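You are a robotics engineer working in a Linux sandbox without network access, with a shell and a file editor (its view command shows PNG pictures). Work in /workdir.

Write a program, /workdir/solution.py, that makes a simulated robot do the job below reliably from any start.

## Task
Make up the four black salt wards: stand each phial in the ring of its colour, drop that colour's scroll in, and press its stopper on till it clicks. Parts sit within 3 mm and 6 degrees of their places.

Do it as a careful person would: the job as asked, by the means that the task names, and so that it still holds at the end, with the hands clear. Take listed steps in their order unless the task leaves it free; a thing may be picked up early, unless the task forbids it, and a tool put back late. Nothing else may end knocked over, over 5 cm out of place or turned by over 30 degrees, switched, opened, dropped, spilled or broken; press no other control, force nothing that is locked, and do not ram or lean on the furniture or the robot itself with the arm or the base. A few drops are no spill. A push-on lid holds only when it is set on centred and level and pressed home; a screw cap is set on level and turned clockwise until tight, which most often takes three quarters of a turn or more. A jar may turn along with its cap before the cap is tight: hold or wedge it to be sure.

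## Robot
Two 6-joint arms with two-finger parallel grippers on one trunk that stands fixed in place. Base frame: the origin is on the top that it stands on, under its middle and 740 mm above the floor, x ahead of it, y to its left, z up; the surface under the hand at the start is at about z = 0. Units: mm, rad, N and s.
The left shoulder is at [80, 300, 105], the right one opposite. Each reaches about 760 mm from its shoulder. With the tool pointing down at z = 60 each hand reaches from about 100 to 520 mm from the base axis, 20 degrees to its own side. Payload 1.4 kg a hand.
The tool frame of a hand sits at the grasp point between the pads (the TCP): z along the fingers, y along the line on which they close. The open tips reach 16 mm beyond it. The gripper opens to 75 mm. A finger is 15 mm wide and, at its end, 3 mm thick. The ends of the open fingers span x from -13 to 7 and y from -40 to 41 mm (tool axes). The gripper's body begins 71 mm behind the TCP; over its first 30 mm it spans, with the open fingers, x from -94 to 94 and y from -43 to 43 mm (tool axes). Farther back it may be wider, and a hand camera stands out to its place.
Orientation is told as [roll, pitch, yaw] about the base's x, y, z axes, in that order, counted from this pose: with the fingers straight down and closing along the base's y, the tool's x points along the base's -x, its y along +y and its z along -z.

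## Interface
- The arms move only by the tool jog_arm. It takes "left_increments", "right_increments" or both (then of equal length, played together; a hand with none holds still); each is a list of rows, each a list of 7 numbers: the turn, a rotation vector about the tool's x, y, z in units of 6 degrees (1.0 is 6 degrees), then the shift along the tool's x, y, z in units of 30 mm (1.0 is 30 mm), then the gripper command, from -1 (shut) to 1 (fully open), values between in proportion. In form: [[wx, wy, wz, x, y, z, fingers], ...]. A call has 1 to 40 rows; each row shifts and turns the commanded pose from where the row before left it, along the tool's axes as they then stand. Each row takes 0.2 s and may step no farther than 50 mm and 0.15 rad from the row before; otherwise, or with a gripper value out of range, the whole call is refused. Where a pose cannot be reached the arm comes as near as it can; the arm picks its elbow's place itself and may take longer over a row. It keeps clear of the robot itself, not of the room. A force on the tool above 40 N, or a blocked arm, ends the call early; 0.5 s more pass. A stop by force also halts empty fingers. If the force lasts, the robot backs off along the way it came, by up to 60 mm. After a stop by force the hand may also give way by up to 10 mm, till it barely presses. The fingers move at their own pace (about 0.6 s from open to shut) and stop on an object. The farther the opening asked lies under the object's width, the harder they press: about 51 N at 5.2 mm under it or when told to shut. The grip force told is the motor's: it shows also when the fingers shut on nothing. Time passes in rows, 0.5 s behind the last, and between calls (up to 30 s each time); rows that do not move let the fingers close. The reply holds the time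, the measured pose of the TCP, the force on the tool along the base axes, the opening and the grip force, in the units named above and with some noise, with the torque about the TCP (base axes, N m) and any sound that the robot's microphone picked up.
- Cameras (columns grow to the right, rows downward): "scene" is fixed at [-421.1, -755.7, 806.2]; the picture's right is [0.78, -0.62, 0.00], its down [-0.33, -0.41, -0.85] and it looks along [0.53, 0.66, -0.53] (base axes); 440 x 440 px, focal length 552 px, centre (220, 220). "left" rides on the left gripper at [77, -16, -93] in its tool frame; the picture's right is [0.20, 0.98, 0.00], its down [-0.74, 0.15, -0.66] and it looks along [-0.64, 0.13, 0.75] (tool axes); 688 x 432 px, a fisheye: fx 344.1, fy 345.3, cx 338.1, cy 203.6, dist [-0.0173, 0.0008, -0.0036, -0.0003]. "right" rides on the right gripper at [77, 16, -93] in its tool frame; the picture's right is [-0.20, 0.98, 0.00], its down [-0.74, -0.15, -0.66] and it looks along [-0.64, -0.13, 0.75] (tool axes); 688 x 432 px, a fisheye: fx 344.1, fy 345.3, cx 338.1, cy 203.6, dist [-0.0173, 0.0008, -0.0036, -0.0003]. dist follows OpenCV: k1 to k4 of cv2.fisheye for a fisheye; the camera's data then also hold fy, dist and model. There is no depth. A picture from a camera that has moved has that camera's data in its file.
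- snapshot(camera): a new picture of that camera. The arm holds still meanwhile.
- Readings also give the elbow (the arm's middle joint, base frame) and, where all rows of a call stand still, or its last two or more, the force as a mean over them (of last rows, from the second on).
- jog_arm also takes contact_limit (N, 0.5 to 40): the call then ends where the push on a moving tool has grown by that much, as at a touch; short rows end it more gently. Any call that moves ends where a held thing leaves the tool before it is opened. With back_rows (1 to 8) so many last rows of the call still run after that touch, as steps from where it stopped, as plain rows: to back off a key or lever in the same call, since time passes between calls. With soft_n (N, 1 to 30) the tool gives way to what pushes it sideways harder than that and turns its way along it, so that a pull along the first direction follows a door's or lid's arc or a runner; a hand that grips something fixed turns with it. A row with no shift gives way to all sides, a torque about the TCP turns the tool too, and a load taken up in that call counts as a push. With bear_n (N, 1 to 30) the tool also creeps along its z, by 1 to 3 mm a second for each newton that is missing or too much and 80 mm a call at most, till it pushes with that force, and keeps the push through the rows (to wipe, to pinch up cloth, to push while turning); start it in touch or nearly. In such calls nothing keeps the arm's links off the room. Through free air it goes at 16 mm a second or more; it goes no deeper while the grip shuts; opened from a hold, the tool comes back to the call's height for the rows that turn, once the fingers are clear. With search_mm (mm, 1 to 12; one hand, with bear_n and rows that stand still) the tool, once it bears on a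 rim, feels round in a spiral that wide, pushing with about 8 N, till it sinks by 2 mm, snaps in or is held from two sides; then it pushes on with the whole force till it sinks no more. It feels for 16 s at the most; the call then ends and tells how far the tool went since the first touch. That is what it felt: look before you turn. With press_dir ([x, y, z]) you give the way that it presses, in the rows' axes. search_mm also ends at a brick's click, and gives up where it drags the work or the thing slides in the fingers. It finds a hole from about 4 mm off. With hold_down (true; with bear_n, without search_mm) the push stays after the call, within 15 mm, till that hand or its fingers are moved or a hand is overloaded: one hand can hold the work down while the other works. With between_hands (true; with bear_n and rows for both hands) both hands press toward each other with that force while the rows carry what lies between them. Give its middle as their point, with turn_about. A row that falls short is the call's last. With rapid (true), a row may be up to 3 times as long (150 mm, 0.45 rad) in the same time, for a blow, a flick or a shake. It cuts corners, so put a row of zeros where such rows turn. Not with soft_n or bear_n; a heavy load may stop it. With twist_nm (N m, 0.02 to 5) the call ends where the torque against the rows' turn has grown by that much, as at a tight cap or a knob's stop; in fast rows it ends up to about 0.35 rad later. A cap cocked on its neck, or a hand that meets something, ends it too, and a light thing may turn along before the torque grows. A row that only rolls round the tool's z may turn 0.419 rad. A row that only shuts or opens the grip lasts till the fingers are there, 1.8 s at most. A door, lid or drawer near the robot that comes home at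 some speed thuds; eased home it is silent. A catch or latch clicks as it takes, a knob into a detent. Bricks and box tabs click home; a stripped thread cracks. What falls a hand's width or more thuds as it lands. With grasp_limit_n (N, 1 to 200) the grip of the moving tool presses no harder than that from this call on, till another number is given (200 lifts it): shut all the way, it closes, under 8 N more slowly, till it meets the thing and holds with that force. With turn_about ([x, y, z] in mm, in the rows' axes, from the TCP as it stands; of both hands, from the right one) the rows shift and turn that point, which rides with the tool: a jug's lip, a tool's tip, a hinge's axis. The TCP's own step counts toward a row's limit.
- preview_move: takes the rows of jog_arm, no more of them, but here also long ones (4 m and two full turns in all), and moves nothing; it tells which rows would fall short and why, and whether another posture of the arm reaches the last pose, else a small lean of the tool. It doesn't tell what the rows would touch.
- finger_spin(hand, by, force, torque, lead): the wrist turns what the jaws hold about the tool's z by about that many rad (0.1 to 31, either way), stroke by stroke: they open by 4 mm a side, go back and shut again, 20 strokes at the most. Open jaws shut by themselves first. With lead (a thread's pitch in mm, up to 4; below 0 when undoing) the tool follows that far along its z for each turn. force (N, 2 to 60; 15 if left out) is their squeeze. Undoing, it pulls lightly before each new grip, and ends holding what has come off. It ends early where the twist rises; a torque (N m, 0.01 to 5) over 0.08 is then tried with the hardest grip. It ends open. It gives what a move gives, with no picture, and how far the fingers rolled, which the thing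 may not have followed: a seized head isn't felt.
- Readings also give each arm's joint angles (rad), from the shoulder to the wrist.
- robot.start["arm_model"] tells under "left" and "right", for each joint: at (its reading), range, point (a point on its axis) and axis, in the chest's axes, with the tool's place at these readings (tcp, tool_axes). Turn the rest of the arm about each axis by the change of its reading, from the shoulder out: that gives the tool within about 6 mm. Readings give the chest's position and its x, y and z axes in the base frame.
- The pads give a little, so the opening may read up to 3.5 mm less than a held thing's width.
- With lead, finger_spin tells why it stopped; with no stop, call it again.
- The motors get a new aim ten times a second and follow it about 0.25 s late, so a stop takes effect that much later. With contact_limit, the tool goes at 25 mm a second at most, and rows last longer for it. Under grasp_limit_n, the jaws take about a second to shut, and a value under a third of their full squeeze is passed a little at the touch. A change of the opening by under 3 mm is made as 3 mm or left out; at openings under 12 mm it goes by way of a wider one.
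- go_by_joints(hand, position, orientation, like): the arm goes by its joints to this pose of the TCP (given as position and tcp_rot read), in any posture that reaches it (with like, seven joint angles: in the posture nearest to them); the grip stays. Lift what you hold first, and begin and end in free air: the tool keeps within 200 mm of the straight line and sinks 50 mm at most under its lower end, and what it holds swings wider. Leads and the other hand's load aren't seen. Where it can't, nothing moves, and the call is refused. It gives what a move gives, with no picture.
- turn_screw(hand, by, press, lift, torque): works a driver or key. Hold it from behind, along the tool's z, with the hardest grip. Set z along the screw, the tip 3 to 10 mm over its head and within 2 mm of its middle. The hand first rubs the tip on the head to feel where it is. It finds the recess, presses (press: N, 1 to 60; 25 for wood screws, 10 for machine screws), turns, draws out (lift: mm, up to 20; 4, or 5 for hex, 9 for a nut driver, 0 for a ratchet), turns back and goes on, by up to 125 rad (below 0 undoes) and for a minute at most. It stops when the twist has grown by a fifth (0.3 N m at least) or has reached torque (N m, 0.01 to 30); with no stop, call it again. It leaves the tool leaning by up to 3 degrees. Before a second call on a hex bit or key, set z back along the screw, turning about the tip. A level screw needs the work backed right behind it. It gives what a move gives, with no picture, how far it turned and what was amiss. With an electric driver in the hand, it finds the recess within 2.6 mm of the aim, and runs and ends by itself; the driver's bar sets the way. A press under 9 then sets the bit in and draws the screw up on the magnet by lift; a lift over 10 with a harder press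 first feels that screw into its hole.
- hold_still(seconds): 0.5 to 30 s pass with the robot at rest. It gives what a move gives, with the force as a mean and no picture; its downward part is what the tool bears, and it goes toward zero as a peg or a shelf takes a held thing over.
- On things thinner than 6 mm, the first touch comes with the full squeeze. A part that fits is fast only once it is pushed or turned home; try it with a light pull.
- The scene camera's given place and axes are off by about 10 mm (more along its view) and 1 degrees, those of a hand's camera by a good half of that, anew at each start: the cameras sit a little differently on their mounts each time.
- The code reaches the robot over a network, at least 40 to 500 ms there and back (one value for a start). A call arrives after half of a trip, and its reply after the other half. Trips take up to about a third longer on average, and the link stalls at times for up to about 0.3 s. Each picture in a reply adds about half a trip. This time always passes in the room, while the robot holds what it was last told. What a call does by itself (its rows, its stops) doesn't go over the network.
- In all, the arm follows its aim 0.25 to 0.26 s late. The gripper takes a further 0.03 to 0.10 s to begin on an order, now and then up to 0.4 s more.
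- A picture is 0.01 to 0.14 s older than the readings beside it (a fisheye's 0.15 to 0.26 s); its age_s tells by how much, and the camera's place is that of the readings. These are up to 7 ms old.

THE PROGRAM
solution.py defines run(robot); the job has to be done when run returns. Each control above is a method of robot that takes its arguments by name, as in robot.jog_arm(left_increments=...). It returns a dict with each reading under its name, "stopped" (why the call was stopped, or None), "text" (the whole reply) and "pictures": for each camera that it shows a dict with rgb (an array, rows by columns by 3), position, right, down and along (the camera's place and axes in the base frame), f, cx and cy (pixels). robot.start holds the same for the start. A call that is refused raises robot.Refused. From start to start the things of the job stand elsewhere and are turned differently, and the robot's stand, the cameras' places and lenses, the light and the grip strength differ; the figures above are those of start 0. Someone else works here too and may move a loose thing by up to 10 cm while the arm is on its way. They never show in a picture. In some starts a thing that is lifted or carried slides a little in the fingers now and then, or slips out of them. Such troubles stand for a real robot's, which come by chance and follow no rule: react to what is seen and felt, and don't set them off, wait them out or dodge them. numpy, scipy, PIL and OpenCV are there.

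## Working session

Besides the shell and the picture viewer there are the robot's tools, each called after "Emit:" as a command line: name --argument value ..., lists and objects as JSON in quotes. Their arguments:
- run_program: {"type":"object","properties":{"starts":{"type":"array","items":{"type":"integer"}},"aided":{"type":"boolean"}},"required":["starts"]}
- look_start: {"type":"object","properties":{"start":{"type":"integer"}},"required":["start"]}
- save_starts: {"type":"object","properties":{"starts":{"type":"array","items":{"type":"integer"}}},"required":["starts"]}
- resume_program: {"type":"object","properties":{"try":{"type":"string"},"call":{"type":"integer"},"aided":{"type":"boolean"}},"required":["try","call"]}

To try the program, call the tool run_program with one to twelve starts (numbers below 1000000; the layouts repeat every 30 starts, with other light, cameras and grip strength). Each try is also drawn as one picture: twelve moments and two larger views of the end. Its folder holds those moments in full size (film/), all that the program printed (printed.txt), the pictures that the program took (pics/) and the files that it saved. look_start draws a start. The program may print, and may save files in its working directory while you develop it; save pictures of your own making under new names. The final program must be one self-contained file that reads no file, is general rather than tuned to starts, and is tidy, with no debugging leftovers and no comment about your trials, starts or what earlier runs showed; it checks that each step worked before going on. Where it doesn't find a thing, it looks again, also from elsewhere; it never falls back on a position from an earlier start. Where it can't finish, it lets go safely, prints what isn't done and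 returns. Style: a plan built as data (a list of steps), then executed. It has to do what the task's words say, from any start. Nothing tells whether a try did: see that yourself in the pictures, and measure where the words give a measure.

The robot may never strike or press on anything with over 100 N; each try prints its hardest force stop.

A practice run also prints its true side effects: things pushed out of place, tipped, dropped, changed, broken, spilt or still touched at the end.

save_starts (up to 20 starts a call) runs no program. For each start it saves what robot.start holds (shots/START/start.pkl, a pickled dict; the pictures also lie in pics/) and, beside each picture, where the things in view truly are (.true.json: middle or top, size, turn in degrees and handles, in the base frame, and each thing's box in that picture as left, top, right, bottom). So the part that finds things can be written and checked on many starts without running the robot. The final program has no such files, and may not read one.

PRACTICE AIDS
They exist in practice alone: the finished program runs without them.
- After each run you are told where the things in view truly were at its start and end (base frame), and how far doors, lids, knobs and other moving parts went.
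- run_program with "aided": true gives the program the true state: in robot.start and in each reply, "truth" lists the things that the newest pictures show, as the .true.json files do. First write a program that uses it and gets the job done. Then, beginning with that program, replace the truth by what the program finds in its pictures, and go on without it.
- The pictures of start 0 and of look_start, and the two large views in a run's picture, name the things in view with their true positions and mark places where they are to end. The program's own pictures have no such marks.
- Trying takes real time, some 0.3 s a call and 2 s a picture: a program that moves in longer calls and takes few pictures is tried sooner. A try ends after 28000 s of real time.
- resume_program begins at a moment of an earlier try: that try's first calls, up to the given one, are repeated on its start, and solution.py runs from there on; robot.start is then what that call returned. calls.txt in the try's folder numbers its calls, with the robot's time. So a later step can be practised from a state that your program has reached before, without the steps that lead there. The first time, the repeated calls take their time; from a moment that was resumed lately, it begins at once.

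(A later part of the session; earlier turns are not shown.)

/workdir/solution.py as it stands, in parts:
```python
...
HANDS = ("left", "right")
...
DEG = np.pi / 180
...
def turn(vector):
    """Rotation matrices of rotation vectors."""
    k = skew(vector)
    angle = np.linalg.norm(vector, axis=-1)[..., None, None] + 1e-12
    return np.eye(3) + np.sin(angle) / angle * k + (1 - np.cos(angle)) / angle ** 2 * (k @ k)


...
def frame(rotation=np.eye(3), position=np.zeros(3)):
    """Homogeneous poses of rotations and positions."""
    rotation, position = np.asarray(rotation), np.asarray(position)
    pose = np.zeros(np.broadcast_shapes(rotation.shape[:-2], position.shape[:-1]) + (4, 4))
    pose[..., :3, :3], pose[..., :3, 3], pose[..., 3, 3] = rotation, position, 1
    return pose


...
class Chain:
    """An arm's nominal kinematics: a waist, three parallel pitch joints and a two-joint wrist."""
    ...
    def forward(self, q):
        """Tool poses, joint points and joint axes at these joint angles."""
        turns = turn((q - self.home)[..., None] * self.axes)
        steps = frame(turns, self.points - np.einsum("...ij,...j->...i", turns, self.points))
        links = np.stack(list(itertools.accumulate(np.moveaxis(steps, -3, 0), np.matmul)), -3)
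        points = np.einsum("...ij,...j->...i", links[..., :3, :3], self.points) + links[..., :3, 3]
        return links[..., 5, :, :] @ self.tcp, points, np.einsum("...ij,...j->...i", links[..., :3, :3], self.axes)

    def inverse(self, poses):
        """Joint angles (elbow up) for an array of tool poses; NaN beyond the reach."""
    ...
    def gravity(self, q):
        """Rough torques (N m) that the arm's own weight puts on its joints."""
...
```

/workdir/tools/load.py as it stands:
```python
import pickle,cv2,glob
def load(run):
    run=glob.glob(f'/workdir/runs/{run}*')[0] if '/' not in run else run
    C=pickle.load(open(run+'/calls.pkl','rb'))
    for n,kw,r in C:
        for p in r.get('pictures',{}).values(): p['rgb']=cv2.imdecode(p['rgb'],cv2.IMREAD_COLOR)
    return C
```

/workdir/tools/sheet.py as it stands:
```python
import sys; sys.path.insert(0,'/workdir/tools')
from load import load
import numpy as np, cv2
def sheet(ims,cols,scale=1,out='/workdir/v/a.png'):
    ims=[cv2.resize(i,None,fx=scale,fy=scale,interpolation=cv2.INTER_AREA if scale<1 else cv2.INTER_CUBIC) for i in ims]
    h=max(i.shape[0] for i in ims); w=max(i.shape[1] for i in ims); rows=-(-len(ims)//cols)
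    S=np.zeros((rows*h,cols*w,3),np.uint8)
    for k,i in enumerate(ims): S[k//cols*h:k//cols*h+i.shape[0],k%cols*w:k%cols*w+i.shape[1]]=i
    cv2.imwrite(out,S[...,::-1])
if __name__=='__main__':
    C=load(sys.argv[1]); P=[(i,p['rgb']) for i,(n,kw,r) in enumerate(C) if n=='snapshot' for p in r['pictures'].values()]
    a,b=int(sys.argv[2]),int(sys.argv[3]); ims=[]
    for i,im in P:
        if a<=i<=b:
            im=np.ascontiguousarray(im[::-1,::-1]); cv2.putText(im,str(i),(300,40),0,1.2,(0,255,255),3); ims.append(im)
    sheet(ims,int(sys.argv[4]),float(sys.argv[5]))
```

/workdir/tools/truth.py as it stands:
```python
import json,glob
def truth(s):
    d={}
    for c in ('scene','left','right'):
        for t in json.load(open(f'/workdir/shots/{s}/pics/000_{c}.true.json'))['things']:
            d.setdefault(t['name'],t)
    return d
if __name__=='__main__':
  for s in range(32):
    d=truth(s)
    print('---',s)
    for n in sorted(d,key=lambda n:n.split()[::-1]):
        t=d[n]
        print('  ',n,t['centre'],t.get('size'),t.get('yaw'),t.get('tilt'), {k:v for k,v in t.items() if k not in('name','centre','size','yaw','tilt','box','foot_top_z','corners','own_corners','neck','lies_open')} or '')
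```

```bash
cd /workdir && cat tools/t5.py tools/t7.py tools/sum.py; python3 tools/sum.py | head -40; python3 tools/sheet.py 007_start95 0 100 4 0.5
```

```text
import sys; sys.path.insert(0,'tools')
from base import *
from cam import *
from kin import *
from vis import *
from truth import truth
from scipy.optimize import least_squares
np.set_printoptions(precision=2,suppress=True,linewidth=200)
run,start=sys.argv[1],int(sys.argv[2])
L=pickle.load(open(f'runs/{run}/log.pkl','rb'))
T=truth(start%30)
for e in L:
    for o in e['reply'].get('truth',[]): T.setdefault(o['name'],o)
Z=np.array([0,0,1.])
D=dict(ring_o=21,ring_i=13.4,pitch=52,band_r=11.7,band0=30,band1=46,rim_r=12.5,rim0=96.5,rim_i=10,top=100,sc_r=8,sc_h=36,cap_r=13.5,cap0=10,cap1=21,cap_t=10,cap2=23)
try: D.update(pickle.load(open('v/D.pkl','rb')))
except: pass
H=T['soapstone holder']; order=sys.argv[3].split(',')
things=[('ring',c,i-1.5) for i,c in enumerate(order)]
things+=[(n.split()[1],n.split()[0],n) for n,o in T.items() if n.split()[1] in('phial','scroll','stopper') and not o['tilt']]
W0={n:np.array(T[n]['centre'][:2]) for k,c,n in things if k!='ring'}; W0['H']=np.array([*H['centre'][:2],H['yaw']*2.]) 
def place(th,W,D):
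    k,c,n=th
    if k=='ring': h=W['H']; a=np.radians(h[2]/2); return np.array([h[0]+n*D['pitch']*np.cos(a),h[1]+n*D['pitch']*np.sin(a),32])
    return np.array([*W[n],T[n]['foot_top_z'][0]])
def hull(P,t,prof):
    # silhouette: list of (rkey,hkey1,hkey2,frac,dir)
    pts=[];tags=[]
    for r,h in prof:
        X,o=circle(P,Z,D[r],D[h] if h else 0); pts.append(X); tags+=[(r,h,v) for v in o]
    X=np.vstack(pts); v=(X.mean(0)-t); v/=np.linalg.norm(v); e,f=basis(v); Y=X-t; uv=np.stack([Y@e,Y@f],1)/(Y@v)[:,None]
    I=cv2.convexHull(np.float32(uv*1000),returnPoints=False)[:,0]; out=[]
    for i,j in zip(I,np.roll(I,-1)):
        m=max(1,int(np.linalg.norm(uv[i]-uv[j])*np.linalg.norm(Y[i])/1.5))
        for k in range(m): out.append((tags[i],tags[j],(k+.5)/m))
    return out
def pt(P,s,D):
    (r,h,v),(r2,h2,v2),f=s
    return P+(1-f)*(D[r]*v+Z*(D[h] if h else 0))+f*(D[r2]*v2+Z*(D[h2] if h2 else 0))
def feats(th,P,t):
    k,c,n=th
    def arc(r,h,near):
        X,o=circle(P,Z,D[r],D[h] if h else 0); v=(t-X)[:,:2]; v/=np.linalg.norm(v,axis=1)[:,None]
        return [((r,h,o[i]),(r,h,o[(i+1)%48]),.5) for i in range(48) if not near or (o[i,:2]@v[i])>0.35]
    if k=='ring': return [(arc('ring_o',None,0),c,'out'),(arc('ring_i',None,0),c,'in')]
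    if k=='scroll': return [(hull(P,t,[('sc_r',None),('sc_r','sc_h')]),c,'out')]
    if k=='stopper': return [(hull(P,t,[('cap_r','cap0'),('cap_r','cap1'),('cap_t','cap2')]),c,'out')]
    return [([s for s in hull(P,t,[('band_r','band0'),('band_r','band1')]) if s[0][1]=='band0' or s[1][1]=='band0'],c,'out'),(arc('band_r','band1',1),c,'in'),
            (hull(P,t,[('rim_r','rim0'),('rim_r','top')]),'white','out'),(arc('rim_i','top',1),'white','in')]
obs=[];poses=[];views=[]
for e in L:
    if e['cam']=='scene': continue
    c=e['reply']['pictures'][e['cam']]; t0,R0_=cam_pose(c); R0_=Rot.from_matrix(R0_).as_matrix(); img=c['rgb'].astype(np.float32); sm=cv2.GaussianBlur(img,(0,0),1)
    blobs={}
    for col in COLOURS:
        m=cv2.morphologyEx(np.uint8(paint(sm,col)>0),cv2.MORPH_CLOSE,np.ones((5,5))); n,lab,stt,cen=cv2.connectedComponentsWithStats(m)
        blobs[col]=[(cen[i],stt[i,4]) for i in range(1,n) if stt[i,4]>40]
    C=np.array([place(th,W0,D)+Z*{'ring':0,'phial':38,'scroll':18,'stopper':17}[th[0]] for th in things])
    def pr(x,X): return proj(c,(X-t0-x[:3])@(rotm(x[3:]/200)@R0_))
    u=pr(np.zeros(6),C); cand=[(i,b[0]) for i,th in enumerate(things) for b in blobs[th[1]] if np.linalg.norm(b[0]-u[i])<75]
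    best=None
    for i,b in cand:
        x=np.zeros(6); S=[(i,b)]
        for tol in(25,14,8):
            x=least_squares(lambda x:np.r_[(pr(x,C[[i for i,_ in S]])-[b for _,b in S]).ravel()/3,x/12],x).x
            u=pr(x,C); S=[(i,b) for i,b in cand if np.linalg.norm(u[i]-b)<tol] or S
        if best is None or len(S)>len(best[1]): best=(x,S)
    if best is None or len(best[1])<3: print('skip',len(poses)); continue
    x,S=best; vis=set(i for i,_ in S)
    for span in(6,4,2.5,2):
        O=[]; im=cv2.resize(c['rgb'],None,fx=2,fy=2)
        for i in vis:
            th=things[i]; P=place(th,W0,D)
            if np.linalg.norm(P-t0)>380: continue
            for ss,col,side in feats(th,P,t0+x[:3]):
                X=np.array([pt(P,s,D) for s in ss]); X2=np.array([pt(P,(s[0],s[1],s[2]+.01),D) for s in ss])
                u=pr(x,X); d=pr(x,X2)-u; n=np.stack([d[:,1],-d[:,0]],1); n/=np.linalg.norm(n,axis=1)[:,None]
                cen=pr(x,np.array([P[0],P[1],X[:,2].mean()+(3 if ss[0][0][0]=='band_r' and side=='out' else 0)])); n*=np.sign(((u-cen)*n).sum(1))[:,None]*(1 if side=='out' else -1)
                off,g=measure(img,u,n,col,span)
                if g.mean()<0.5: continue
                O+=[(th,ss[j],u[j]+off[j]*n[j],n[j]) for j in np.flatnonzero(g)]
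        X=np.array([pt(place(th,W0,D),s,D) for th,s,_,_ in O]); U=np.array([o[2] for o in O]); N=np.array([o[3] for o in O])
        r=least_squares(lambda x:np.r_[((pr(x,X)-U)*N).sum(1),x/20],x,loss='soft_l1',f_scale=.5); x=r.x
    for p_ in pr(x,X): cv2.circle(im,np.int32((p_*2+.5)*16),8,(255,0,255),-1,cv2.LINE_AA,4)
    views.append(im); poses.append((e,c,t0,R0_,x)); obs.append(O)
# joint adjustment
keys=[k for k in D if k not in('top',)]; names=list(W0)
def unpack(z):
    Dn=dict(D); Dn.update(zip(keys,z[:len(keys)])); W={}; k=len(keys)
    for n in names: W[n]=z[k:k+len(W0[n])]; k+=len(W0[n])
    return Dn,W,z[k:].reshape(-1,6)
z0=np.r_[[D[k] for k in keys],np.concatenate([W0[n] for n in names]),np.concatenate([p[4] for p in poses])]
KI={k:i for i,k in enumerate(list(D)+[None])}
pre=[]
for O in obs:
    pre.append((np.array([things.index(o[0]) for o in O]),*[np.array([KI[o[1][a][b]] for o in O]) for a in(0,1) for b in(0,1)],*[np.array([o[1][a][2] for o in O]) for a in(0,1)],np.array([o[1][2] for o in O])[:,None],np.array([o[2] for o in O]),np.array([o[3] for o in O])))
nd=len(keys); nw=sum(len(W0[n]) for n in names)
def res(z,split=False):
    Dn,W,xs=unpack(z); P=np.array([place(th,W,Dn) for th in things]); dv=np.r_[[Dn[k] for k in D],0]; out=[]
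    for (ti,r1,h1,r2,h2,v1,v2,f,U,N),(e,c,t0,R0_,_),x in zip(pre,poses,xs):
        X=P[ti]+(1-f)*(dv[r1,None]*v1+dv[h1,None]*Z)+f*(dv[r2,None]*v2+dv[h2,None]*Z)
        out.append(((proj(c,(X-t0-x[:3])@(rotm(x[3:]/200)@R0_))-U)*N).sum(1))
    if split: return out
    r=np.concatenate(out); r=np.sign(r)*np.sqrt(.25*np.log1p((r/.5)**2))
    return np.r_[r,(z-z0)[:nd]/2,(z-z0)[nd:nd+nw]/.4,xs.ravel()/20]
import scipy.sparse as sp
rowsn=[len(o) for o in obs]; Sp=sp.vstack([sp.hstack([np.ones((sum(rowsn),nd+nw)),sp.block_diag([np.ones((n,6)) for n in rowsn])]),sp.eye(len(z0))])
from scipy.optimize._numdiff import approx_derivative,group_columns
g=group_columns(Sp); z=z0.copy()
for it in range(12):
    Jm=approx_derivative(res,z,sparsity=(Sp,g),method='2-point',abs_step=1e-3); Hs=(Jm.T@Jm).toarray(); z=z-np.linalg.solve(Hs,Jm.T@res(z))*.9
Dn,W,xs=unpack(z); print({k:round(float(v),2) for k,v in Dn.items()}); print({n:W[n]-W0[n] for n in names})
if len(sys.argv)>4: pickle.dump(Dn,open('v/D.pkl','wb'))
cov=np.linalg.inv(Hs)*.25; out=[]
for i,((e,c,t0,R0_,_),x,r) in enumerate(zip(poses,xs,res(z,True))):
    sl=slice(nd+nw+6*i,nd+nw+6*i+6); sd=np.sqrt(np.diag(cov)[sl])
    out.append(dict(hand=e['cam'],q=np.array(e['state'][e['cam']+'_joint angles'])[J],t=t0+x[:3],R=rotm(x[3:]/200)@R0_,t0=t0,R0=R0_,cov=cov[sl,sl],F=e['state'][e['cam']+'_contact_force']))
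    print(i,e['cam'],len(r),'mad %.2f'%np.median(abs(r)),x[:3],np.degrees(x[3:]/200),'sd %.2f'%sd.max())
pickle.dump(out,open(f'v/poses_{run}.pkl','wb'))
cv2.imwrite('v/a.png',np.vstack([views[2],views[-7]])[...,::-1])
import sys; sys.path.insert(0,'tools')
from base import *
from kin import *
from t6 import torques
from scipy.optimize import least_squares
np.set_printoptions(precision=2,suppress=True,linewidth=200)
run,start=sys.argv[1],int(sys.argv[2])
st=pickle.load(open(f'shots/{start%30}/start.pkl','rb'))
PS=pickle.load(open(f'v/poses_{run}.pkl','rb'))
for h in('left','right'):
    k=Kin(st['arm_model'][h]); S=[p for p in PS if p['hand']==h]
    tau=np.array([torques(k,p['q']) for p in S]); Q=np.array([p['q'] for p in S]); dq=np.sign(np.diff(np.vstack([k.at,Q]),axis=0))
    tau=tau/[1,5,5,1,1,1]
    for name,use in(('+offs',(0,)),('+flex',(0,1)),('+lash',(0,1,2)),('+gain',(0,1,2,3))):
        def res(z,raw=False):
            out=[]
            for i,p in enumerate(S):
                d=sum(z[12+6*u:18+6*u]*f for u,f in enumerate((1,tau[i],dq[i],Q[i]-k.at)) if u in use)*np.pi/180
                p0,Ra=k.fk(p['q']); p1,Rb=k.fk(p['q']+d); B=rotm(np.radians(z[9:12])); p1=B@(p1-k.P[0])+k.P[0]+z[6:9]; Rb=B@Rb
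                tm=Ra.T@(p['t0']-p0)+z[:3]; Rm=rotm(np.radians(z[3:6]))@Ra.T@p['R0']
                r=np.r_[p['t']-p1-Rb@tm,200*Rot.from_matrix(p['R']@(Rb@Rm).T).as_rotvec()]
                out.append(r if raw else np.linalg.solve(np.linalg.cholesky(p['cov']+np.eye(6)*.04),r))
            return np.array(out) if raw else np.r_[np.concatenate(out),z[:3]/8,z[3:6]/1,z[6:9]/20,z[9:]/2]
        s=least_squares(res,np.zeros(36)); r=res(s.x,True)
        print(h,name,'rms mm',r[:,:3].std(0),'deg',np.degrees(r[:,3:].std(0)/200),'chi %.1f'%np.sqrt(2*s.cost/r.size))
        if len(use)in(2,3,4): print(s.x.reshape(-1,6)[:len(use)+2])
import sys; sys.path.insert(0,'tools')
from truth import truth
import pickle
for s in range(40):
    d=truth(s)
    def f(n):
        t=d.get(n)
        if not t: return '      ?      '
        c=t['centre']; return f"{c[0]:.0f},{c[1]:.0f},{c[2]:.0f}"+(f"/y{t['yaw']:.0f}" if 'board' in n or 'holder' in n or 'leaf' in n or t['tilt'] else '')+(f"/T{t['tilt']}" if t['tilt'] else '')
    print(s,'H',f('soapstone holder'),'PB',f('phial board'),'SB',f('stopper board'),'L',f('ward set leaflet'), [n for n in d if not any(k in n for k in('phial','scroll','stopper','holder','leaflet'))])
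    print('   sc',' | '.join(f(c+' scroll') for c in('red','green','blue','yellow')))
    print('   st',' | '.join(f(c+' stopper') for c in('red','green','blue','yellow')))
0 H 338,138,16/y-5 PB 348,401,9/y-92 SB 360,-159,9/y-90 L 612,151,133/y-91 ['purple t-shirt']
   sc 188,-72,18 | 445,-171,36 | 341,-46,18 | 410,-274,18
   st 342,-232,30 | 519,-170,13/y-74/T64 |       ?       | 449,-113,30
1 H 251,66,16/y32 PB 307,349,9/y-92 SB 417,-253,9/y-98 L 580,86,133/y-90 []
   sc 290,-149,18 | 443,-305,36 | 443,-201,36 | 413,-353,8/y172/T90
   st 534,-255,30 | 510,-147,12/y-119/T180 | 297,-235,30 | 486,-352,12
2 H 299,128,16/y38 PB 352,408,9/y-92 SB 360,-159,9/y-90 L 627,145,133/y-89 []
   sc 191,-80,18 | 329,-289,18 | 491,-148,36 | 446,-195,36
   st 342,-69,12 | 405,-54,12 | 247,-165,30 | 472,-61,12
3 H 368,29,16/y-2 PB 360,391,9/y-90 SB 360,-159,9/y-90 L 617,116,133/y-90 []
   sc 226,-74,18 | 337,-164,36 | 307,-132,36 | 296,-67,18
   st 359,-284,12 | 456,-249,12 | 302,-224,30 | 448,-98,30
4 H 345,122,16/y-60 PB 351,412,9/y-86 SB 335,-160,9/y-95 L       ?       ['purple t-shirt']
   sc 288,-30,18 | 413,-192,36 | 393,-263,8/y-5/T90 | 485,-196,18
   st 455,-287,12 | 349,-215,30 | 221,-167,30 | 505,-142,13/y84/T90
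5 H 360,72,16/y50 PB 345,430,9/y-84 SB 334,-146,9/y-94 L 616,40,133/y-91 ['purple t-shirt']
   sc       ?       | 418,-275,18 | 399,-192,36 | 341,-141,36
   st 477,-271,12 | 509,-124,16/y-101/T131 | 270,-201,30 | 345,-268,12
6 H 349,-98,16/y25 PB 357,191,9/y-91 SB 360,-359,9/y-90 L 632,-74,133/y-90 []
   sc 157,-235,18 | 479,-489,18 | 353,-463,18 | 467,-250,18
   st 387,-338,30 | 317,-245,12 | 211,-482,12 | 423,-260,12
7 H 327,102,16/y-37 PB 360,391,9/y-90 SB 349,-157,9/y-90 L       ?       ['purple t-shirt']
   sc 195,-57,8/y22/T90 | 376,-105,36 | 304,-151,36 | 333,-53,18
   st 373,-202,30 | 428,-127,30 | 157,-177,12 | 464,-263,12
8 H 438,117,16/y-77 PB 348,398,9/y-87 SB 360,-159,9/y-90 L       ?       ['purple t-shirt']
   sc 291,-100,36 | 439,-133,36 | 320,-43,18 | 495,-245,18
   st 449,-218,30 | 419,-264,12 | 177,-201,12 | 444,-38,12
9 H 360,142,16/y5 PB 347,393,9/y-86 SB 327,-119,9/y-89 L       ?       ['purple t-shirt']
   sc 230,-19,8/y1/T90 | 262,-75,36 | 422,-34,18 | 379,-191,36
   st 363,-256,12 | 434,-213,12 | 266,-146,30 | 278,-30,12
10 H 307,54,16/y14 PB 360,341,9/y-90 SB 360,-209,9/y-90 L 617,112,133/y-90 []
   sc 190,-171,8/y90/T90 | 359,-177,36 | 340,-143,36 | 357,-108,18
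   st 511,-311,12 | 454,-103,12 | 264,-335,12 | 328,-227,30
11 H 341,134,16/y176 PB 332,380,9/y-84 SB 360,-159,9/y-90 L 626,129,133/y-89 ['purple t-shirt']
   sc 179,-53,18 | 314,-62,18 | 501,-196,36 | 374,-166,36
   st 447,-109,30 | 428,-176,30 |       ?       | 333,-288,12
12 H 388,-162,16/y83 PB 345,128,9/y-86 SB 360,-459,9/y-90 L       ?       ['purple t-shirt']
   sc 206,-361,18 | 421,-506,36 | 420,-349,18 | 439,-466,36
   st 460,-556,13/y-3/T63 | 395,-570,12 | 196,-558,12 | 308,-364,12
13 H 363,-166,16/y-75 PB 351,96,9/y-94 SB 327,-414,9/y-79 L       ?       ['purple t-shirt']Exception ignored on flushing sys.stdout:
BrokenPipeError: [Errno 32] Broken pipe
```

View /workdir/v/a.png

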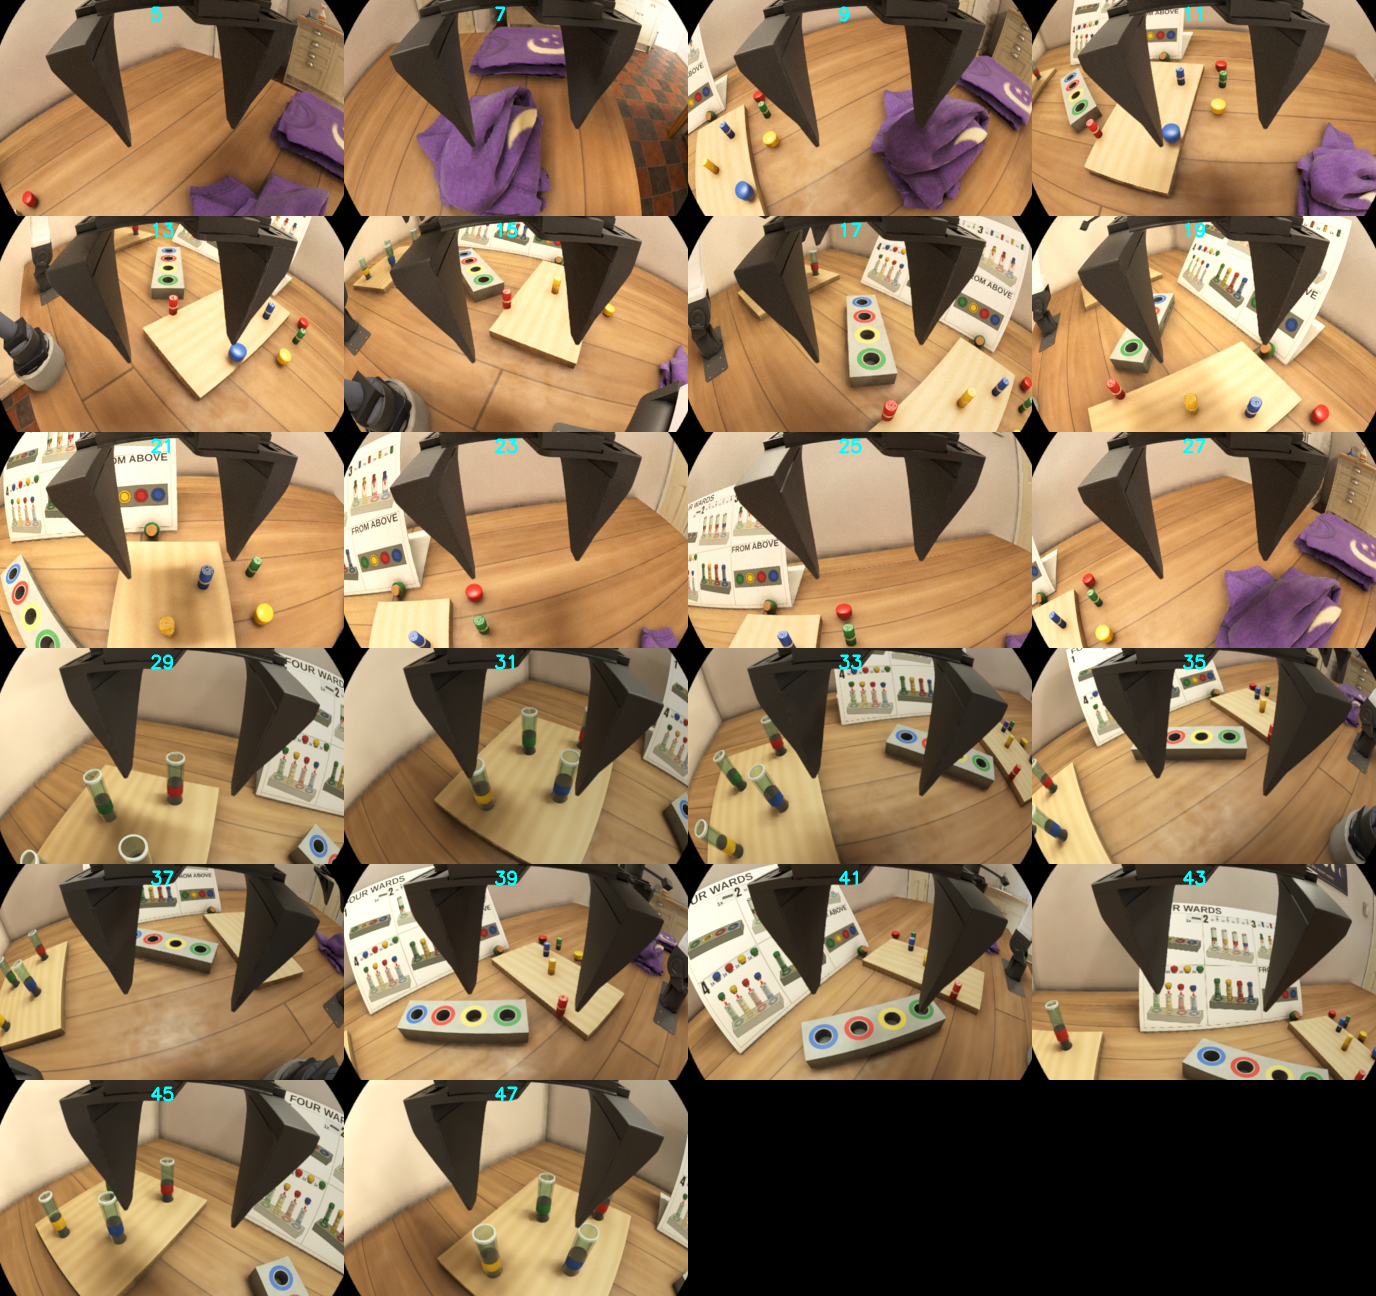

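View /workdir/start0/pics/000_scene.png

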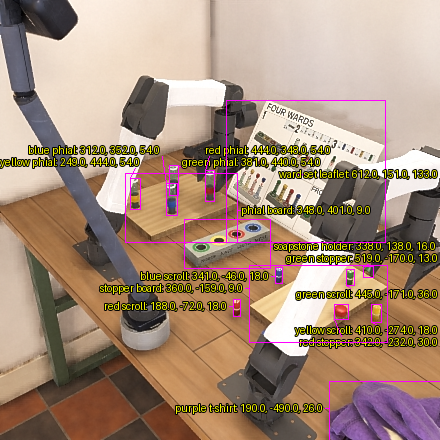

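```bash
cd /workdir && cat > tools/build.py <<'E'
import glob,sys
parts=[open(f).read().rstrip('\n') for f in sorted(glob.glob('/workdir/src/[a-y]_*.py'))]
extra=[open(f).read().rstrip('\n') for f in sys.argv[1:]]
src='\n\n\n'.join(parts+extra)+'\n'
compile(src,'solution.py','exec')
open('/workdir/solution.py','w').write(src)
print(src.count('\n'),'lines')
E
cat > tools/S.py <<'E'
# from S import *  -> everything in src/
import glob as _g,sys as _s
_s.path.insert(0,'/workdir/tools')
for _f in sorted(_g.glob('/workdir/src/[a-y]_*.py')): exec(compile(open(_f).read(),_f,'exec'))
from load import load
from sheet import sheet
from truth import truth
np.set_printoptions(precision=2,suppress=True,linewidth=200)
RUNS=['007_start%d'%s for s in (94,95,101,102,103,107,108,116)]
E
cat > tools/t8.py <<'E'
from S import *
import pickle,glob
for run in RUNS:
    C=pickle.load(open(glob.glob('runs/'+run)[0]+'/calls.pkl','rb')); st=C[0][2]
    for h in HANDS:
        ch=Chain(st['arm_model'][h],np.array(st['chest position']))
        rd=lambda r: frame(Rotation.from_euler('xyz', r[h+'_tcp_rot']).as_matrix() @ np.diag([-1., 1, -1]), r[h+'_position'])
        cmd=rd(st); qp=ch.inverse(cmd[None])[0]; D=[];E=[];G=[];FK=[]
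        for n,kw,r in C:
            if h+'_increments' in kw:
                P=[cmd]
                for row in kw[h+'_increments']:
                    cmd=cmd@frame(turn(np.array(row[:3])*6*DEG),np.array(row[3:6])*30); P.append(cmd)
                q=ch.inverse(np.array(P)); qr=np.array(r[h+'_joint angles'])[ch.used]
                D.append(q[-1]-q[0]); E.append(qr-q[-1]); G.append(ch.gravity(qr)); FK.append(np.r_[(ch.forward(qr)[0]-rd(r))[:3,3],(ch.inverse(rd(r)[None])[0]-qr)/DEG])
        D,E,G=map(np.array,(D,E,G)); out=[]
        for j in range(6):
            m=abs(D[:,j])>2*DEG; A=np.c_[np.sign(D[m,j]),np.ones(m.sum())]
            x=np.linalg.lstsq(A,E[m,j]/DEG,rcond=None)[0]; out.append('%5.2f %5.2f ±%.2f'%(*x,(A@x-E[m,j]/DEG).std()))
        print(run[4:],h[0],' | '.join(out))
        if run==RUNS[0]: print(np.c_[D/DEG,E/DEG,G]); print('fk',np.abs(FK).max(0))
E
cd /workdir && PYTHONPATH=tools python3 tools/t8.py; python3 - <<'E'
import sys; sys.path.insert(0,'/workdir/tools')
from truth import truth
for n in ('phial board','stopper board','soapstone holder','ward set leaflet'):
    print(n,{tuple(truth(s)[n]['size']) for s in range(30) if n in truth(s)})
E
```

```text
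phial board {(240.0, 290.0, 18.0)}
stopper board {(150.0, 290.0, 18.0)}
soapstone holder {(224.0, 68.0, 32.0)}
ward set leaflet {(420.0, 193.0, 265.0)}Traceback (most recent call last):
  File "/workdir/tools/t8.py", line 1, in <module>
    from S import *
  File "/workdir/tools/S.py", line 4, in <module>
    for _f in sorted(_g.glob('/workdir/src/[a-y]_*.py')): exec(compile(open(_f).read(),_f,'exec'))
                                                          ~~~~^^^^^^^^^^^^^^^^^^^^^^^^^^^^^^^^^^^^
  File "/workdir/src/a_head.py", line 9, in <module>
    import cv2
ModuleNotFoundError: No module named 'cv2'
```

```bash
cd /workdir && python3 tools/t8.py
```

```text
start94 l -0.26 -0.14 ±0.10 | -0.47  0.03 ±0.19 | -0.38  0.00 ±0.15 | -0.30  0.08 ±0.14 | -0.36 -0.07 ±0.02 | -0.29  0.02 ±0.13
[[  0.01  -2.25  -0.2    2.45  -0.     0.01   0.     0.67   0.18  -0.42  -0.1   -0.05   0.     8.54   5.17   0.1    0.    -0.  ]
 [ -0.56 -10.89   4.42  -6.32   0.3   -0.56   0.17   0.56  -0.34   0.57  -0.22   0.11   0.     7.26   5.43   0.44   0.    -0.  ]
 [-10.    -4.67   4.33   2.34  -0.     0.    -0.03   0.65  -0.48  -0.17   0.01  -0.18   0.     6.56   5.39   0.41  -0.    -0.  ]
 [-15.   -15.19  18.35   6.84  -0.     0.     0.3    0.31  -0.44  -0.19   0.01  -0.13   0.     4.07   5.17   0.15  -0.     0.  ]
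 [ 41.88  -0.12   0.1    0.02  -0.    -8.12  -0.38   0.14  -0.03  -0.09  -0.28   0.09   0.     4.02   5.16   0.14  -0.    -0.  ]
 [ 33.12   0.12  -0.1   -0.02   0.     8.12  -0.39   0.03  -0.21  -0.02  -0.22  -0.18   0.     4.03   5.17   0.14   0.    -0.  ]
 [ 12.79  -1.83   1.53   0.29   0.    32.79  -0.41   0.02  -0.26  -0.2   -0.22  -0.32   0.     3.77   5.17   0.15   0.02  -0.  ]
 [ -7.79  17.02 -19.89  -7.13   0.   -32.79   0.17  -0.5    0.44   0.35   0.01   0.39   0.     6.39   5.38   0.4   -0.    -0.  ]
 [-23.39   4.45  -5.34   3.02  -6.19 -37.97   0.19  -0.71   0.56  -0.27   0.3    0.49   0.     6.95   5.33   0.37   0.04   0.  ]
 [ -6.6  -22.75  24.01 -23.39   6.19  37.97  -0.03   0.33  -0.13   0.2   -0.39  -0.12   0.     4.33   5.88   0.89   0.    -0.  ]
 [-16.97   9.42  -9.4   22.07   6.14  37.61   0.04  -0.1    0.16  -0.04  -0.46  -0.43   0.     5.11   5.34   0.35  -0.04  -0.  ]
 [-38.03  -8.47   7.66  -1.29  -6.14 -37.61   0.2    0.46  -0.51   0.33   0.3    0.28   0.     3.98   5.37   0.4   -0.     0.  ]]
fk [0.5  0.59 0.37 0.1  0.13 0.09 0.12 0.09 0.14]
start94 r -0.24  0.04 ±0.21 | -0.42 -0.06 ±0.22 | -0.32  0.14 ±0.34 | -0.19  0.01 ±0.19 | -0.43  0.05 ±0.00 | -0.44  0.06 ±0.16
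[[ -0.46 -14.81   9.26  -5.94   0.41  -0.46   0.28   0.19   0.17   0.33  -0.1    0.28   0.     7.1    5.4    0.39   0.    -0.  ]
 [-35.    -0.     0.     0.    -0.    -0.     0.21   0.31  -0.41   0.33   0.13  -0.29   0.     7.13   5.4    0.4   -0.     0.  ]
 [-32.05 -24.02  27.01   7.02  -0.     7.95   0.52   0.55  -0.83   0.13   0.13  -0.28   0.     3.43   5.18   0.14   0.     0.  ]
 [ 42.05  -4.24   3.11   1.13   0.    -7.95  -0.34   0.15  -0.44  -0.14  -0.1    0.39   0.     2.77   5.18   0.15   0.    -0.  ]
 [ 40.     0.    -0.    -0.     0.     0.    -0.23   0.26  -0.27   0.21  -0.21   0.56   0.     2.77   5.16   0.13   0.    -0.  ]
 [ 37.26  -0.11   0.08   0.03   0.    -7.74   0.15   0.37  -0.75   0.06   0.02   0.73   0.     2.78   5.17   0.15  -0.     0.  ]
 [ 13.93   2.19  -1.56  -0.63  -0.    43.93  -0.44  -0.09   0.07   0.29  -0.21  -0.51   0.     3.02   5.17   0.14   0.02  -0.  ]
 [-11.2   26.18 -28.63  -7.55   0.   -36.2    0.11  -0.32   0.28   0.1    0.19   0.39   0.     7.04   5.41   0.4   -0.     0.  ]
 [-28.44   2.2   -2.81   2.74  -6.2  -38.01   0.42  -0.8    0.79  -0.52   0.48   0.71   0.     7.24   5.37   0.37   0.04   0.  ]
 [ -3.82  11.1   -7.06   3.83   6.2   55.75   0.06  -0.67   0.46  -0.05  -0.38  -0.33   0.     8.63   5.19   0.15   0.01  -0.  ]
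 [-27.74  -8.62   4.01  -5.39   0.   -17.74   0.06   0.51   0.35   0.06   0.13   0.28   0.     7.8    5.38   0.38  -0.     0.  ]
 [  5.   -27.46  29.65 -22.19   0.     0.    -0.12   0.41  -0.14   0.31   0.13   0.16   0.     4.32   5.91   0.88  -0.     0.  ]
 [-30.     1.31  -4.32  23.01  -0.     0.     0.6   -0.32   0.28  -0.3    0.02  -0.01   0.     3.88   5.39   0.41  -0.     0.  ]]
fk [0.49 0.47 0.5  0.08 0.15 0.17 0.1  0.08 0.07]
start95 l -0.25 -0.14 ±0.11 | -0.38  0.18 ±0.20 | -0.26 -0.10 ±0.24 | -0.36  0.17 ±0.15 | -0.25  0.05 ±0.06 | -0.37 -0.04 ±0.19
start95 r -0.24 -0.11 ±0.16 | -0.39  0.19 ±0.17 | -0.29 -0.15 ±0.16 | -0.29  0.04 ±0.11 | -0.29 -0.10 ±0.00 | -0.27 -0.05 ±0.13
start101 l -0.34 -0.15 ±0.16 | -0.37  0.25 ±0.15 | -0.33 -0.12 ±0.27 | -0.27  0.09 ±0.19 | -0.39 -0.04 ±0.18 | -0.34 -0.14 ±0.17
start101 r -0.28 -0.03 ±0.14 | -0.41  0.18 ±0.24 | -0.20 -0.34 ±0.31 | -0.21  0.27 ±0.23 | -0.41  0.02 ±0.00 | -0.34 -0.07 ±0.17
start102 l -0.83  7.59 ±3.27 | -2.59 -1.20 ±2.34 | -0.61 -2.61 ±2.95 |  0.16 -3.69 ±3.15 |  0.66 -4.49 ±4.99 | -1.07 -7.28 ±1.58
start102 r -0.19  0.04 ±0.20 | -0.35  0.07 ±0.16 | -0.40 -0.12 ±0.25 | -0.23  0.14 ±0.16 | -0.29  0.01 ±0.00 | -0.27  0.02 ±0.19
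start103 l -0.19  7.23 ±2.98 | -2.77 -2.96 ±1.91 | -0.34 -1.15 ±1.77 |  0.00 -3.29 ±2.58 |  0.99 -5.28 ±5.24 | -0.25 -4.86 ±1.00
start103 r -0.32 -0.05 ±0.25 | -0.41  0.12 ±0.25 | -0.14 -0.12 ±0.19 | -0.14  0.13 ±0.09 | -0.15 -0.07 ±0.00 | -0.34 -0.02 ±0.31
start107 l -0.18  0.04 ±0.16 | -0.55  0.05 ±0.18 | -0.58  0.20 ±0.19 | -0.22 -0.06 ±0.17 | -0.39 -0.04 ±0.07 | -0.28 -0.03 ±0.14
start107 r -0.23 -0.07 ±0.16 | -0.42  0.01 ±0.22 | -0.36  0.07 ±0.18 | -0.24 -0.02 ±0.16 | -0.29  0.01 ±0.00 | -0.26 -0.04 ±0.17
start108 l -0.18  0.05 ±0.14 | -0.45  0.05 ±0.22 | -0.36  0.04 ±0.24 | -0.23  0.04 ±0.16 | -0.35  0.03 ±0.15 | -0.31  0.12 ±0.12
start108 r -0.07  0.03 ±0.20 | -0.48 -0.09 ±0.15 | -0.40  0.10 ±0.22 | -0.22  0.01 ±0.17 | -0.23  0.25 ±0.00 | -0.16  0.12 ±0.17
start116 l -0.22 -0.01 ±0.21 | -0.49  0.14 ±0.17 | -0.52 -0.08 ±0.22 | -0.24  0.12 ±0.19 | -0.32  0.10 ±0.08 | -0.17  0.05 ±0.20
start116 r -0.35 -0.18 ±0.21 | -0.41  0.08 ±0.21 | -0.33 -0.09 ±0.32 | -0.10  0.14 ±0.23 | -0.23 -0.04 ±0.00 | -0.19 -0.08 ±0.11
```

```bash
cd /workdir && cat > tools/t9.py <<'E'
from S import *
import pickle,glob
for run in RUNS[3:5]:
    C=pickle.load(open(glob.glob('runs/'+run)[0]+'/calls.pkl','rb')); st=C[0][2]
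    h='left'
    ch=Chain(st['arm_model'][h],np.array(st['chest position']))
    rd=lambda r: frame(Rotation.from_euler('xyz', r[h+'_tcp_rot']).as_matrix() @ np.diag([-1., 1, -1]), r[h+'_position'])
    cmd=rd(st); print(st['left_position'],st['left_tcp_rot'],st['left_contact_force'],st['left_joint angles'])
    k=0
    for n,kw,r in C:
        if h+'_increments' in kw:
            for row in kw[h+'_increments']:
                cmd=cmd@frame(turn(np.array(row[:3])*6*DEG),np.array(row[3:6])*30)
            print(cmd[:3,3],r['left_position'],r['left_tcp_rot'],r['stopped'],r['left_contact_force'],len(kw[h+'_increments']),r['t']); k+=1
            if k<3: print(r['text'][:300])
            if k>3: break
E
python3 tools/t9.py; python3 - <<'E'
import pickle
for s in range(40):
    st=pickle.load(open(f'/workdir/shots/{s}/start.pkl','rb'))
    print(s,st['left_position'],st['left_tcp_rot'],st['right_position'],st['right_tcp_rot'])
E
```

```text
[396.7, 295.6, 125.3] [-0.009, 0.019, 0.0] [0.1, 0.2, 0.2] [0.009, 0.445, 0.0, 1.279, 1.435, 1.562, 0.009]
[386.7 295.6 140.3] [387.6, 294.9, 135.7] [-0.009, 0.025, -0.002] None [0.7, -0.6, -0.4] 3 1.3
t: 1.3
left_position: [387.6, 294.9, 135.7]
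left_tcp_rot: [-0.009, 0.025, -0.002]
left_contact_force: [0.7, -0.6, -0.4]
left_ft_torque: [0.0, -0.01, 0.0]
left_gripper_width: 75.1
left_grip_force: 0.0
left_joint angles: [0.01, 0.419, 0.0, 1.279, 1.47, 1.562, 0.009]
left_elbow: [186.9, 299.0, 345.9]
r
[390.1 300.2 165. ] [390.9, 298.2, 163.7] [-0.005, -0.196, 0.002] None [1.3, -0.1, 0.5] 5 3.1
t: 3.1
left_position: [390.9, 298.2, 163.7]
left_tcp_rot: [-0.005, -0.196, 0.002]
left_contact_force: [1.3, -0.1, 0.5]
left_ft_torque: [0.0, 0.01, 0.0]
left_gripper_width: 75.1
left_grip_force: 0.0
left_joint angles: [0.003, 0.227, 0.0, 1.403, 1.316, 1.566, 0.005]
left_elbow: [138.9, 300.1, 362.0]
r
[355.54 352.29 170.  ] [359.7, 349.6, 169.9] [-0.005, -0.173, 0.164] None [0.3, -1.7, 0.7] 4 46.2
[232.3 380.5 160. ] [304.9, 341.4, 167.7] [-0.15, -0.181, 0.16] stopped in row 6 (left hand): the arm was blocked (hand on something outside); the commanded pose is now the measured one [-0.2, -1.1, 1.1] 6 48.4
[397.0, 297.5, 105.9] [-0.012, 0.014, 0.005] [-0.3, -0.2, -0.2] [0.0, 0.438, 0.0, 1.367, 1.351, 1.559, 0.005]
[387.  297.5 120.9] [387.4, 297.0, 118.1] [-0.012, 0.023, 0.005] None [0.8, -0.8, 0.3] 3 1.4
t: 1.4
left_position: [387.4, 297.0, 118.1]
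left_tcp_rot: [-0.012, 0.023, 0.005]
left_contact_force: [0.8, -0.8, 0.3]
left_ft_torque: [-0.01, -0.05, 0.04]
left_gripper_width: 75.0
left_grip_force: 0.0
left_joint angles: [0.002, 0.408, 0.0, 1.361, 1.393, 1.559, 0.007]
left_elbow: [184.8, 300.0, 346.9
[390. 300. 165.] [389.4, 299.6, 163.2] [-0.002, -0.201, 0.002] None [2.0, -0.5, 0.7] 5 3.2
t: 3.2
left_position: [389.4, 299.6, 163.2]
left_tcp_rot: [-0.002, -0.201, 0.002]
left_contact_force: [2.0, -0.5, 0.7]
left_ft_torque: [0.02, 0.0, -0.01]
left_gripper_width: 75.0
left_grip_force: 0.1
left_joint angles: [0.0, 0.215, 0.0, 1.419, 1.306, 1.569, 0.002]
left_elbow: [135.9, 300.0, 362.9]
r
[355.44 352.09 170.  ] [357.9, 352.2, 166.8] [0.0, -0.171, 0.168] None [0.8, -1.0, 1.1] 4 48.7
[232.2 380.3 160. ] [287.4, 341.3, 167.3] [-0.178, -0.167, 0.19] stopped in row 6 (left hand): the arm was blocked (hand on something outside); the commanded pose is now the measured one [0.0, -1.4, 0.4] 6 51.4
0 [397.8, 295.7, 109.1] [-0.007, 0.012, 0.0] [397.9, -295.1, 128.0] [0.007, 0.002, 0.0]
1 [396.4, 295.7, 115.4] [-0.007, 0.016, 0.0] [397.3, -295.8, 120.0] [0.007, 0.028, 0.014]
2 [397.4, 295.9, 109.8] [-0.007, 0.014, 0.0] [399.4, -296.3, 127.8] [0.005, 0.016, -0.002]
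3 [396.9, 295.7, 115.3] [-0.005, 0.016, 0.0] [397.7, -295.1, 120.2] [0.007, 0.028, 0.0]
4 [397.0, 295.8, 111.1] [-0.005, 0.014, 0.0] [398.3, -295.8, 119.0] [0.007, 0.026, 0.0]
5 [395.9, 296.1, 115.3] [-0.006, 0.021, 0.002] [397.6, -296.1, 120.1] [0.005, 0.03, -0.002]
6 [396.2, 296.0, 114.5] [-0.005, 0.019, 0.002] [397.5, -296.5, 120.1] [0.002, 0.03, -0.004]
7 [397.3, 296.2, 115.3] [-0.005, 0.014, 0.0] [397.4, -295.8, 120.1] [0.007, 0.03, -0.002]
8 [397.4, 295.2, 108.1] [-0.007, 0.014, 0.0] [397.7, -295.9, 120.1] [0.005, 0.025, -0.003]
9 [395.9, 296.4, 114.8] [-0.004, 0.023, 0.002] [396.7, -296.0, 120.1] [0.009, 0.033, 0.007]
10 [398.8, 295.6, 127.8] [-0.005, 0.009, -0.002] [396.4, -295.6, 127.6] [0.007, 0.021, 0.0]
11 [394.1, 296.0, 115.0] [-0.005, 0.03, 0.002] [397.1, -295.7, 120.2] [0.009, 0.031, 0.014]
12 [396.6, 295.5, 125.3] [-0.009, 0.019, 0.0] [159.9, -540.7, 125.7] [-0.009, 0.009, -0.007]
13 [397.2, 297.3, 105.8] [-0.012, 0.014, 0.006] [189.3, -628.0, 118.6] [-0.007, -0.002, -0.005]
14 [396.8, 296.3, 114.5] [-0.005, 0.018, 0.003] [398.3, -296.0, 120.0] [0.009, 0.026, 0.016]
15 [396.9, 295.6, 114.7] [-0.005, 0.015, 0.0] [397.2, -296.0, 120.1] [0.005, 0.032, 0.0]
16 [396.3, 296.3, 114.7] [-0.005, 0.018, 0.004] [397.6, -295.9, 120.1] [0.007, 0.03, -0.002]
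17 [396.7, 295.8, 115.4] [-0.007, 0.017, 0.0] [397.6, -296.3, 120.0] [0.004, 0.028, -0.002]
18 [397.3, 295.6, 123.3] [-0.007, 0.014, 0.0] [396.9, -295.8, 125.7] [0.007, 0.026, -0.002]
19 [397.0, 296.4, 115.0] [-0.004, 0.016, 0.002] [397.0, -295.8, 119.5] [0.005, 0.032, 0.0]
20 [397.9, 295.7, 113.6] [-0.007, 0.012, 0.0] [397.2, -295.5, 120.1] [0.007, 0.03, 0.0]
21 [397.2, 295.7, 125.2] [-0.006, 0.014, 0.0] [397.2, -295.6, 125.5] [0.006, 0.026, -0.006]
22 [394.9, 295.5, 115.2] [-0.005, 0.028, 0.0] [397.3, -295.2, 120.4] [0.009, 0.03, -0.002]
23 [396.7, 296.4, 128.1] [-0.005, 0.019, 0.002] [396.8, -295.7, 120.2] [0.005, 0.033, 0.0]
24 [396.7, 295.5, 115.1] [-0.007, 0.017, 0.002] [396.9, -296.6, 120.3] [0.004, 0.031, -0.003]
25 [397.3, 295.4, 114.5] [-0.008, 0.016, 0.002] [397.1, -296.0, 120.1] [0.005, 0.03, -0.002]
26 [396.7, 295.4, 115.1] [-0.007, 0.016, -0.002] [397.1, -295.7, 120.0] [0.005, 0.03, 0.0]
27 [396.7, 295.7, 116.9] [-0.007, 0.018, 0.0] [397.5, -295.6, 121.8] [0.007, 0.023, -0.001]
28 [395.8, 295.5, 120.8] [-0.007, 0.021, 0.0] [399.2, -296.1, 126.3] [0.005, 0.019, -0.003]
29 [396.6, 295.9, 126.6] [-0.005, 0.018, 0.002] [399.1, -295.7, 127.1] [0.005, 0.017, -0.002]
30 [397.8, 295.7, 108.9] [-0.007, 0.012, 0.0] [397.8, -295.1, 127.9] [0.007, 0.002, 0.0]
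31 [396.9, 295.6, 115.6] [-0.007, 0.015, 0.0] [397.4, -295.8, 119.9] [0.007, 0.03, 0.014]
32 [397.6, 295.5, 109.8] [-0.007, 0.014, 0.0] [399.6, -296.3, 127.7] [0.005, 0.016, -0.002]
33 [396.9, 295.7, 115.0] [-0.005, 0.016, 0.0] [397.8, -295.2, 120.2] [0.007, 0.028, 0.0]
34 [396.5, 295.7, 111.4] [-0.005, 0.014, 0.0] [398.7, -295.5, 118.9] [0.007, 0.026, 0.0]
35 [395.6, 296.2, 114.8] [-0.005, 0.021, 0.002] [397.5, -296.4, 120.1] [0.005, 0.03, -0.002]
36 [396.6, 295.7, 114.5] [-0.007, 0.019, 0.002] [397.4, -296.5, 120.1] [0.002, 0.03, -0.003]
37 [397.2, 296.1, 115.1] [-0.005, 0.014, 0.0] [397.1, -295.6, 120.2] [0.007, 0.03, -0.002]
38 [397.6, 295.4, 108.1] [-0.009, 0.014, -0.002] [398.1, -295.8, 120.2] [0.005, 0.026, -0.003]
39 [395.8, 296.2, 114.8] [-0.004, 0.023, 0.002] [396.5, -295.8, 120.0] [0.007, 0.033, 0.007]
```

```bash
cd /workdir && python3 - <<'E'
import sys; sys.path.insert(0,'tools')
from S import *
ims=[]
for run in RUNS[3:5]:
    C=load(run)
    ims.append(cv2.resize(C[0][2]['pictures']['scene']['rgb'],(432,432)))
    for i in (29,31): ims.append(C[i][2]['pictures']['left']['rgb'][::-1,::-1])
    print({t['name']:(t['centre'],t['size']) for r in C for t in r[2].get('truth',[]) if not any(k in t['name'] for k in('phial ','scroll','stopper'))})
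sheet(ims,3,0.8)
E
ls runs/007_start102 runs/007_start102/film
```

```text
runs/007_start102:
calls.pkl
calls.txt
film
film.png
pics
printed.txt
solution.py

runs/007_start102/film:
00_0s.png
01_7s.png
02_12s.png
03_19s.png
04_25s.png
05_32s.png
06_44s.png
07_52s.png
08_58s.png
09_64s.png
10_71s.png
11_75s.pngTraceback (most recent call last):
  File "<stdin>", line 8, in <module>
KeyError: 'size'
```

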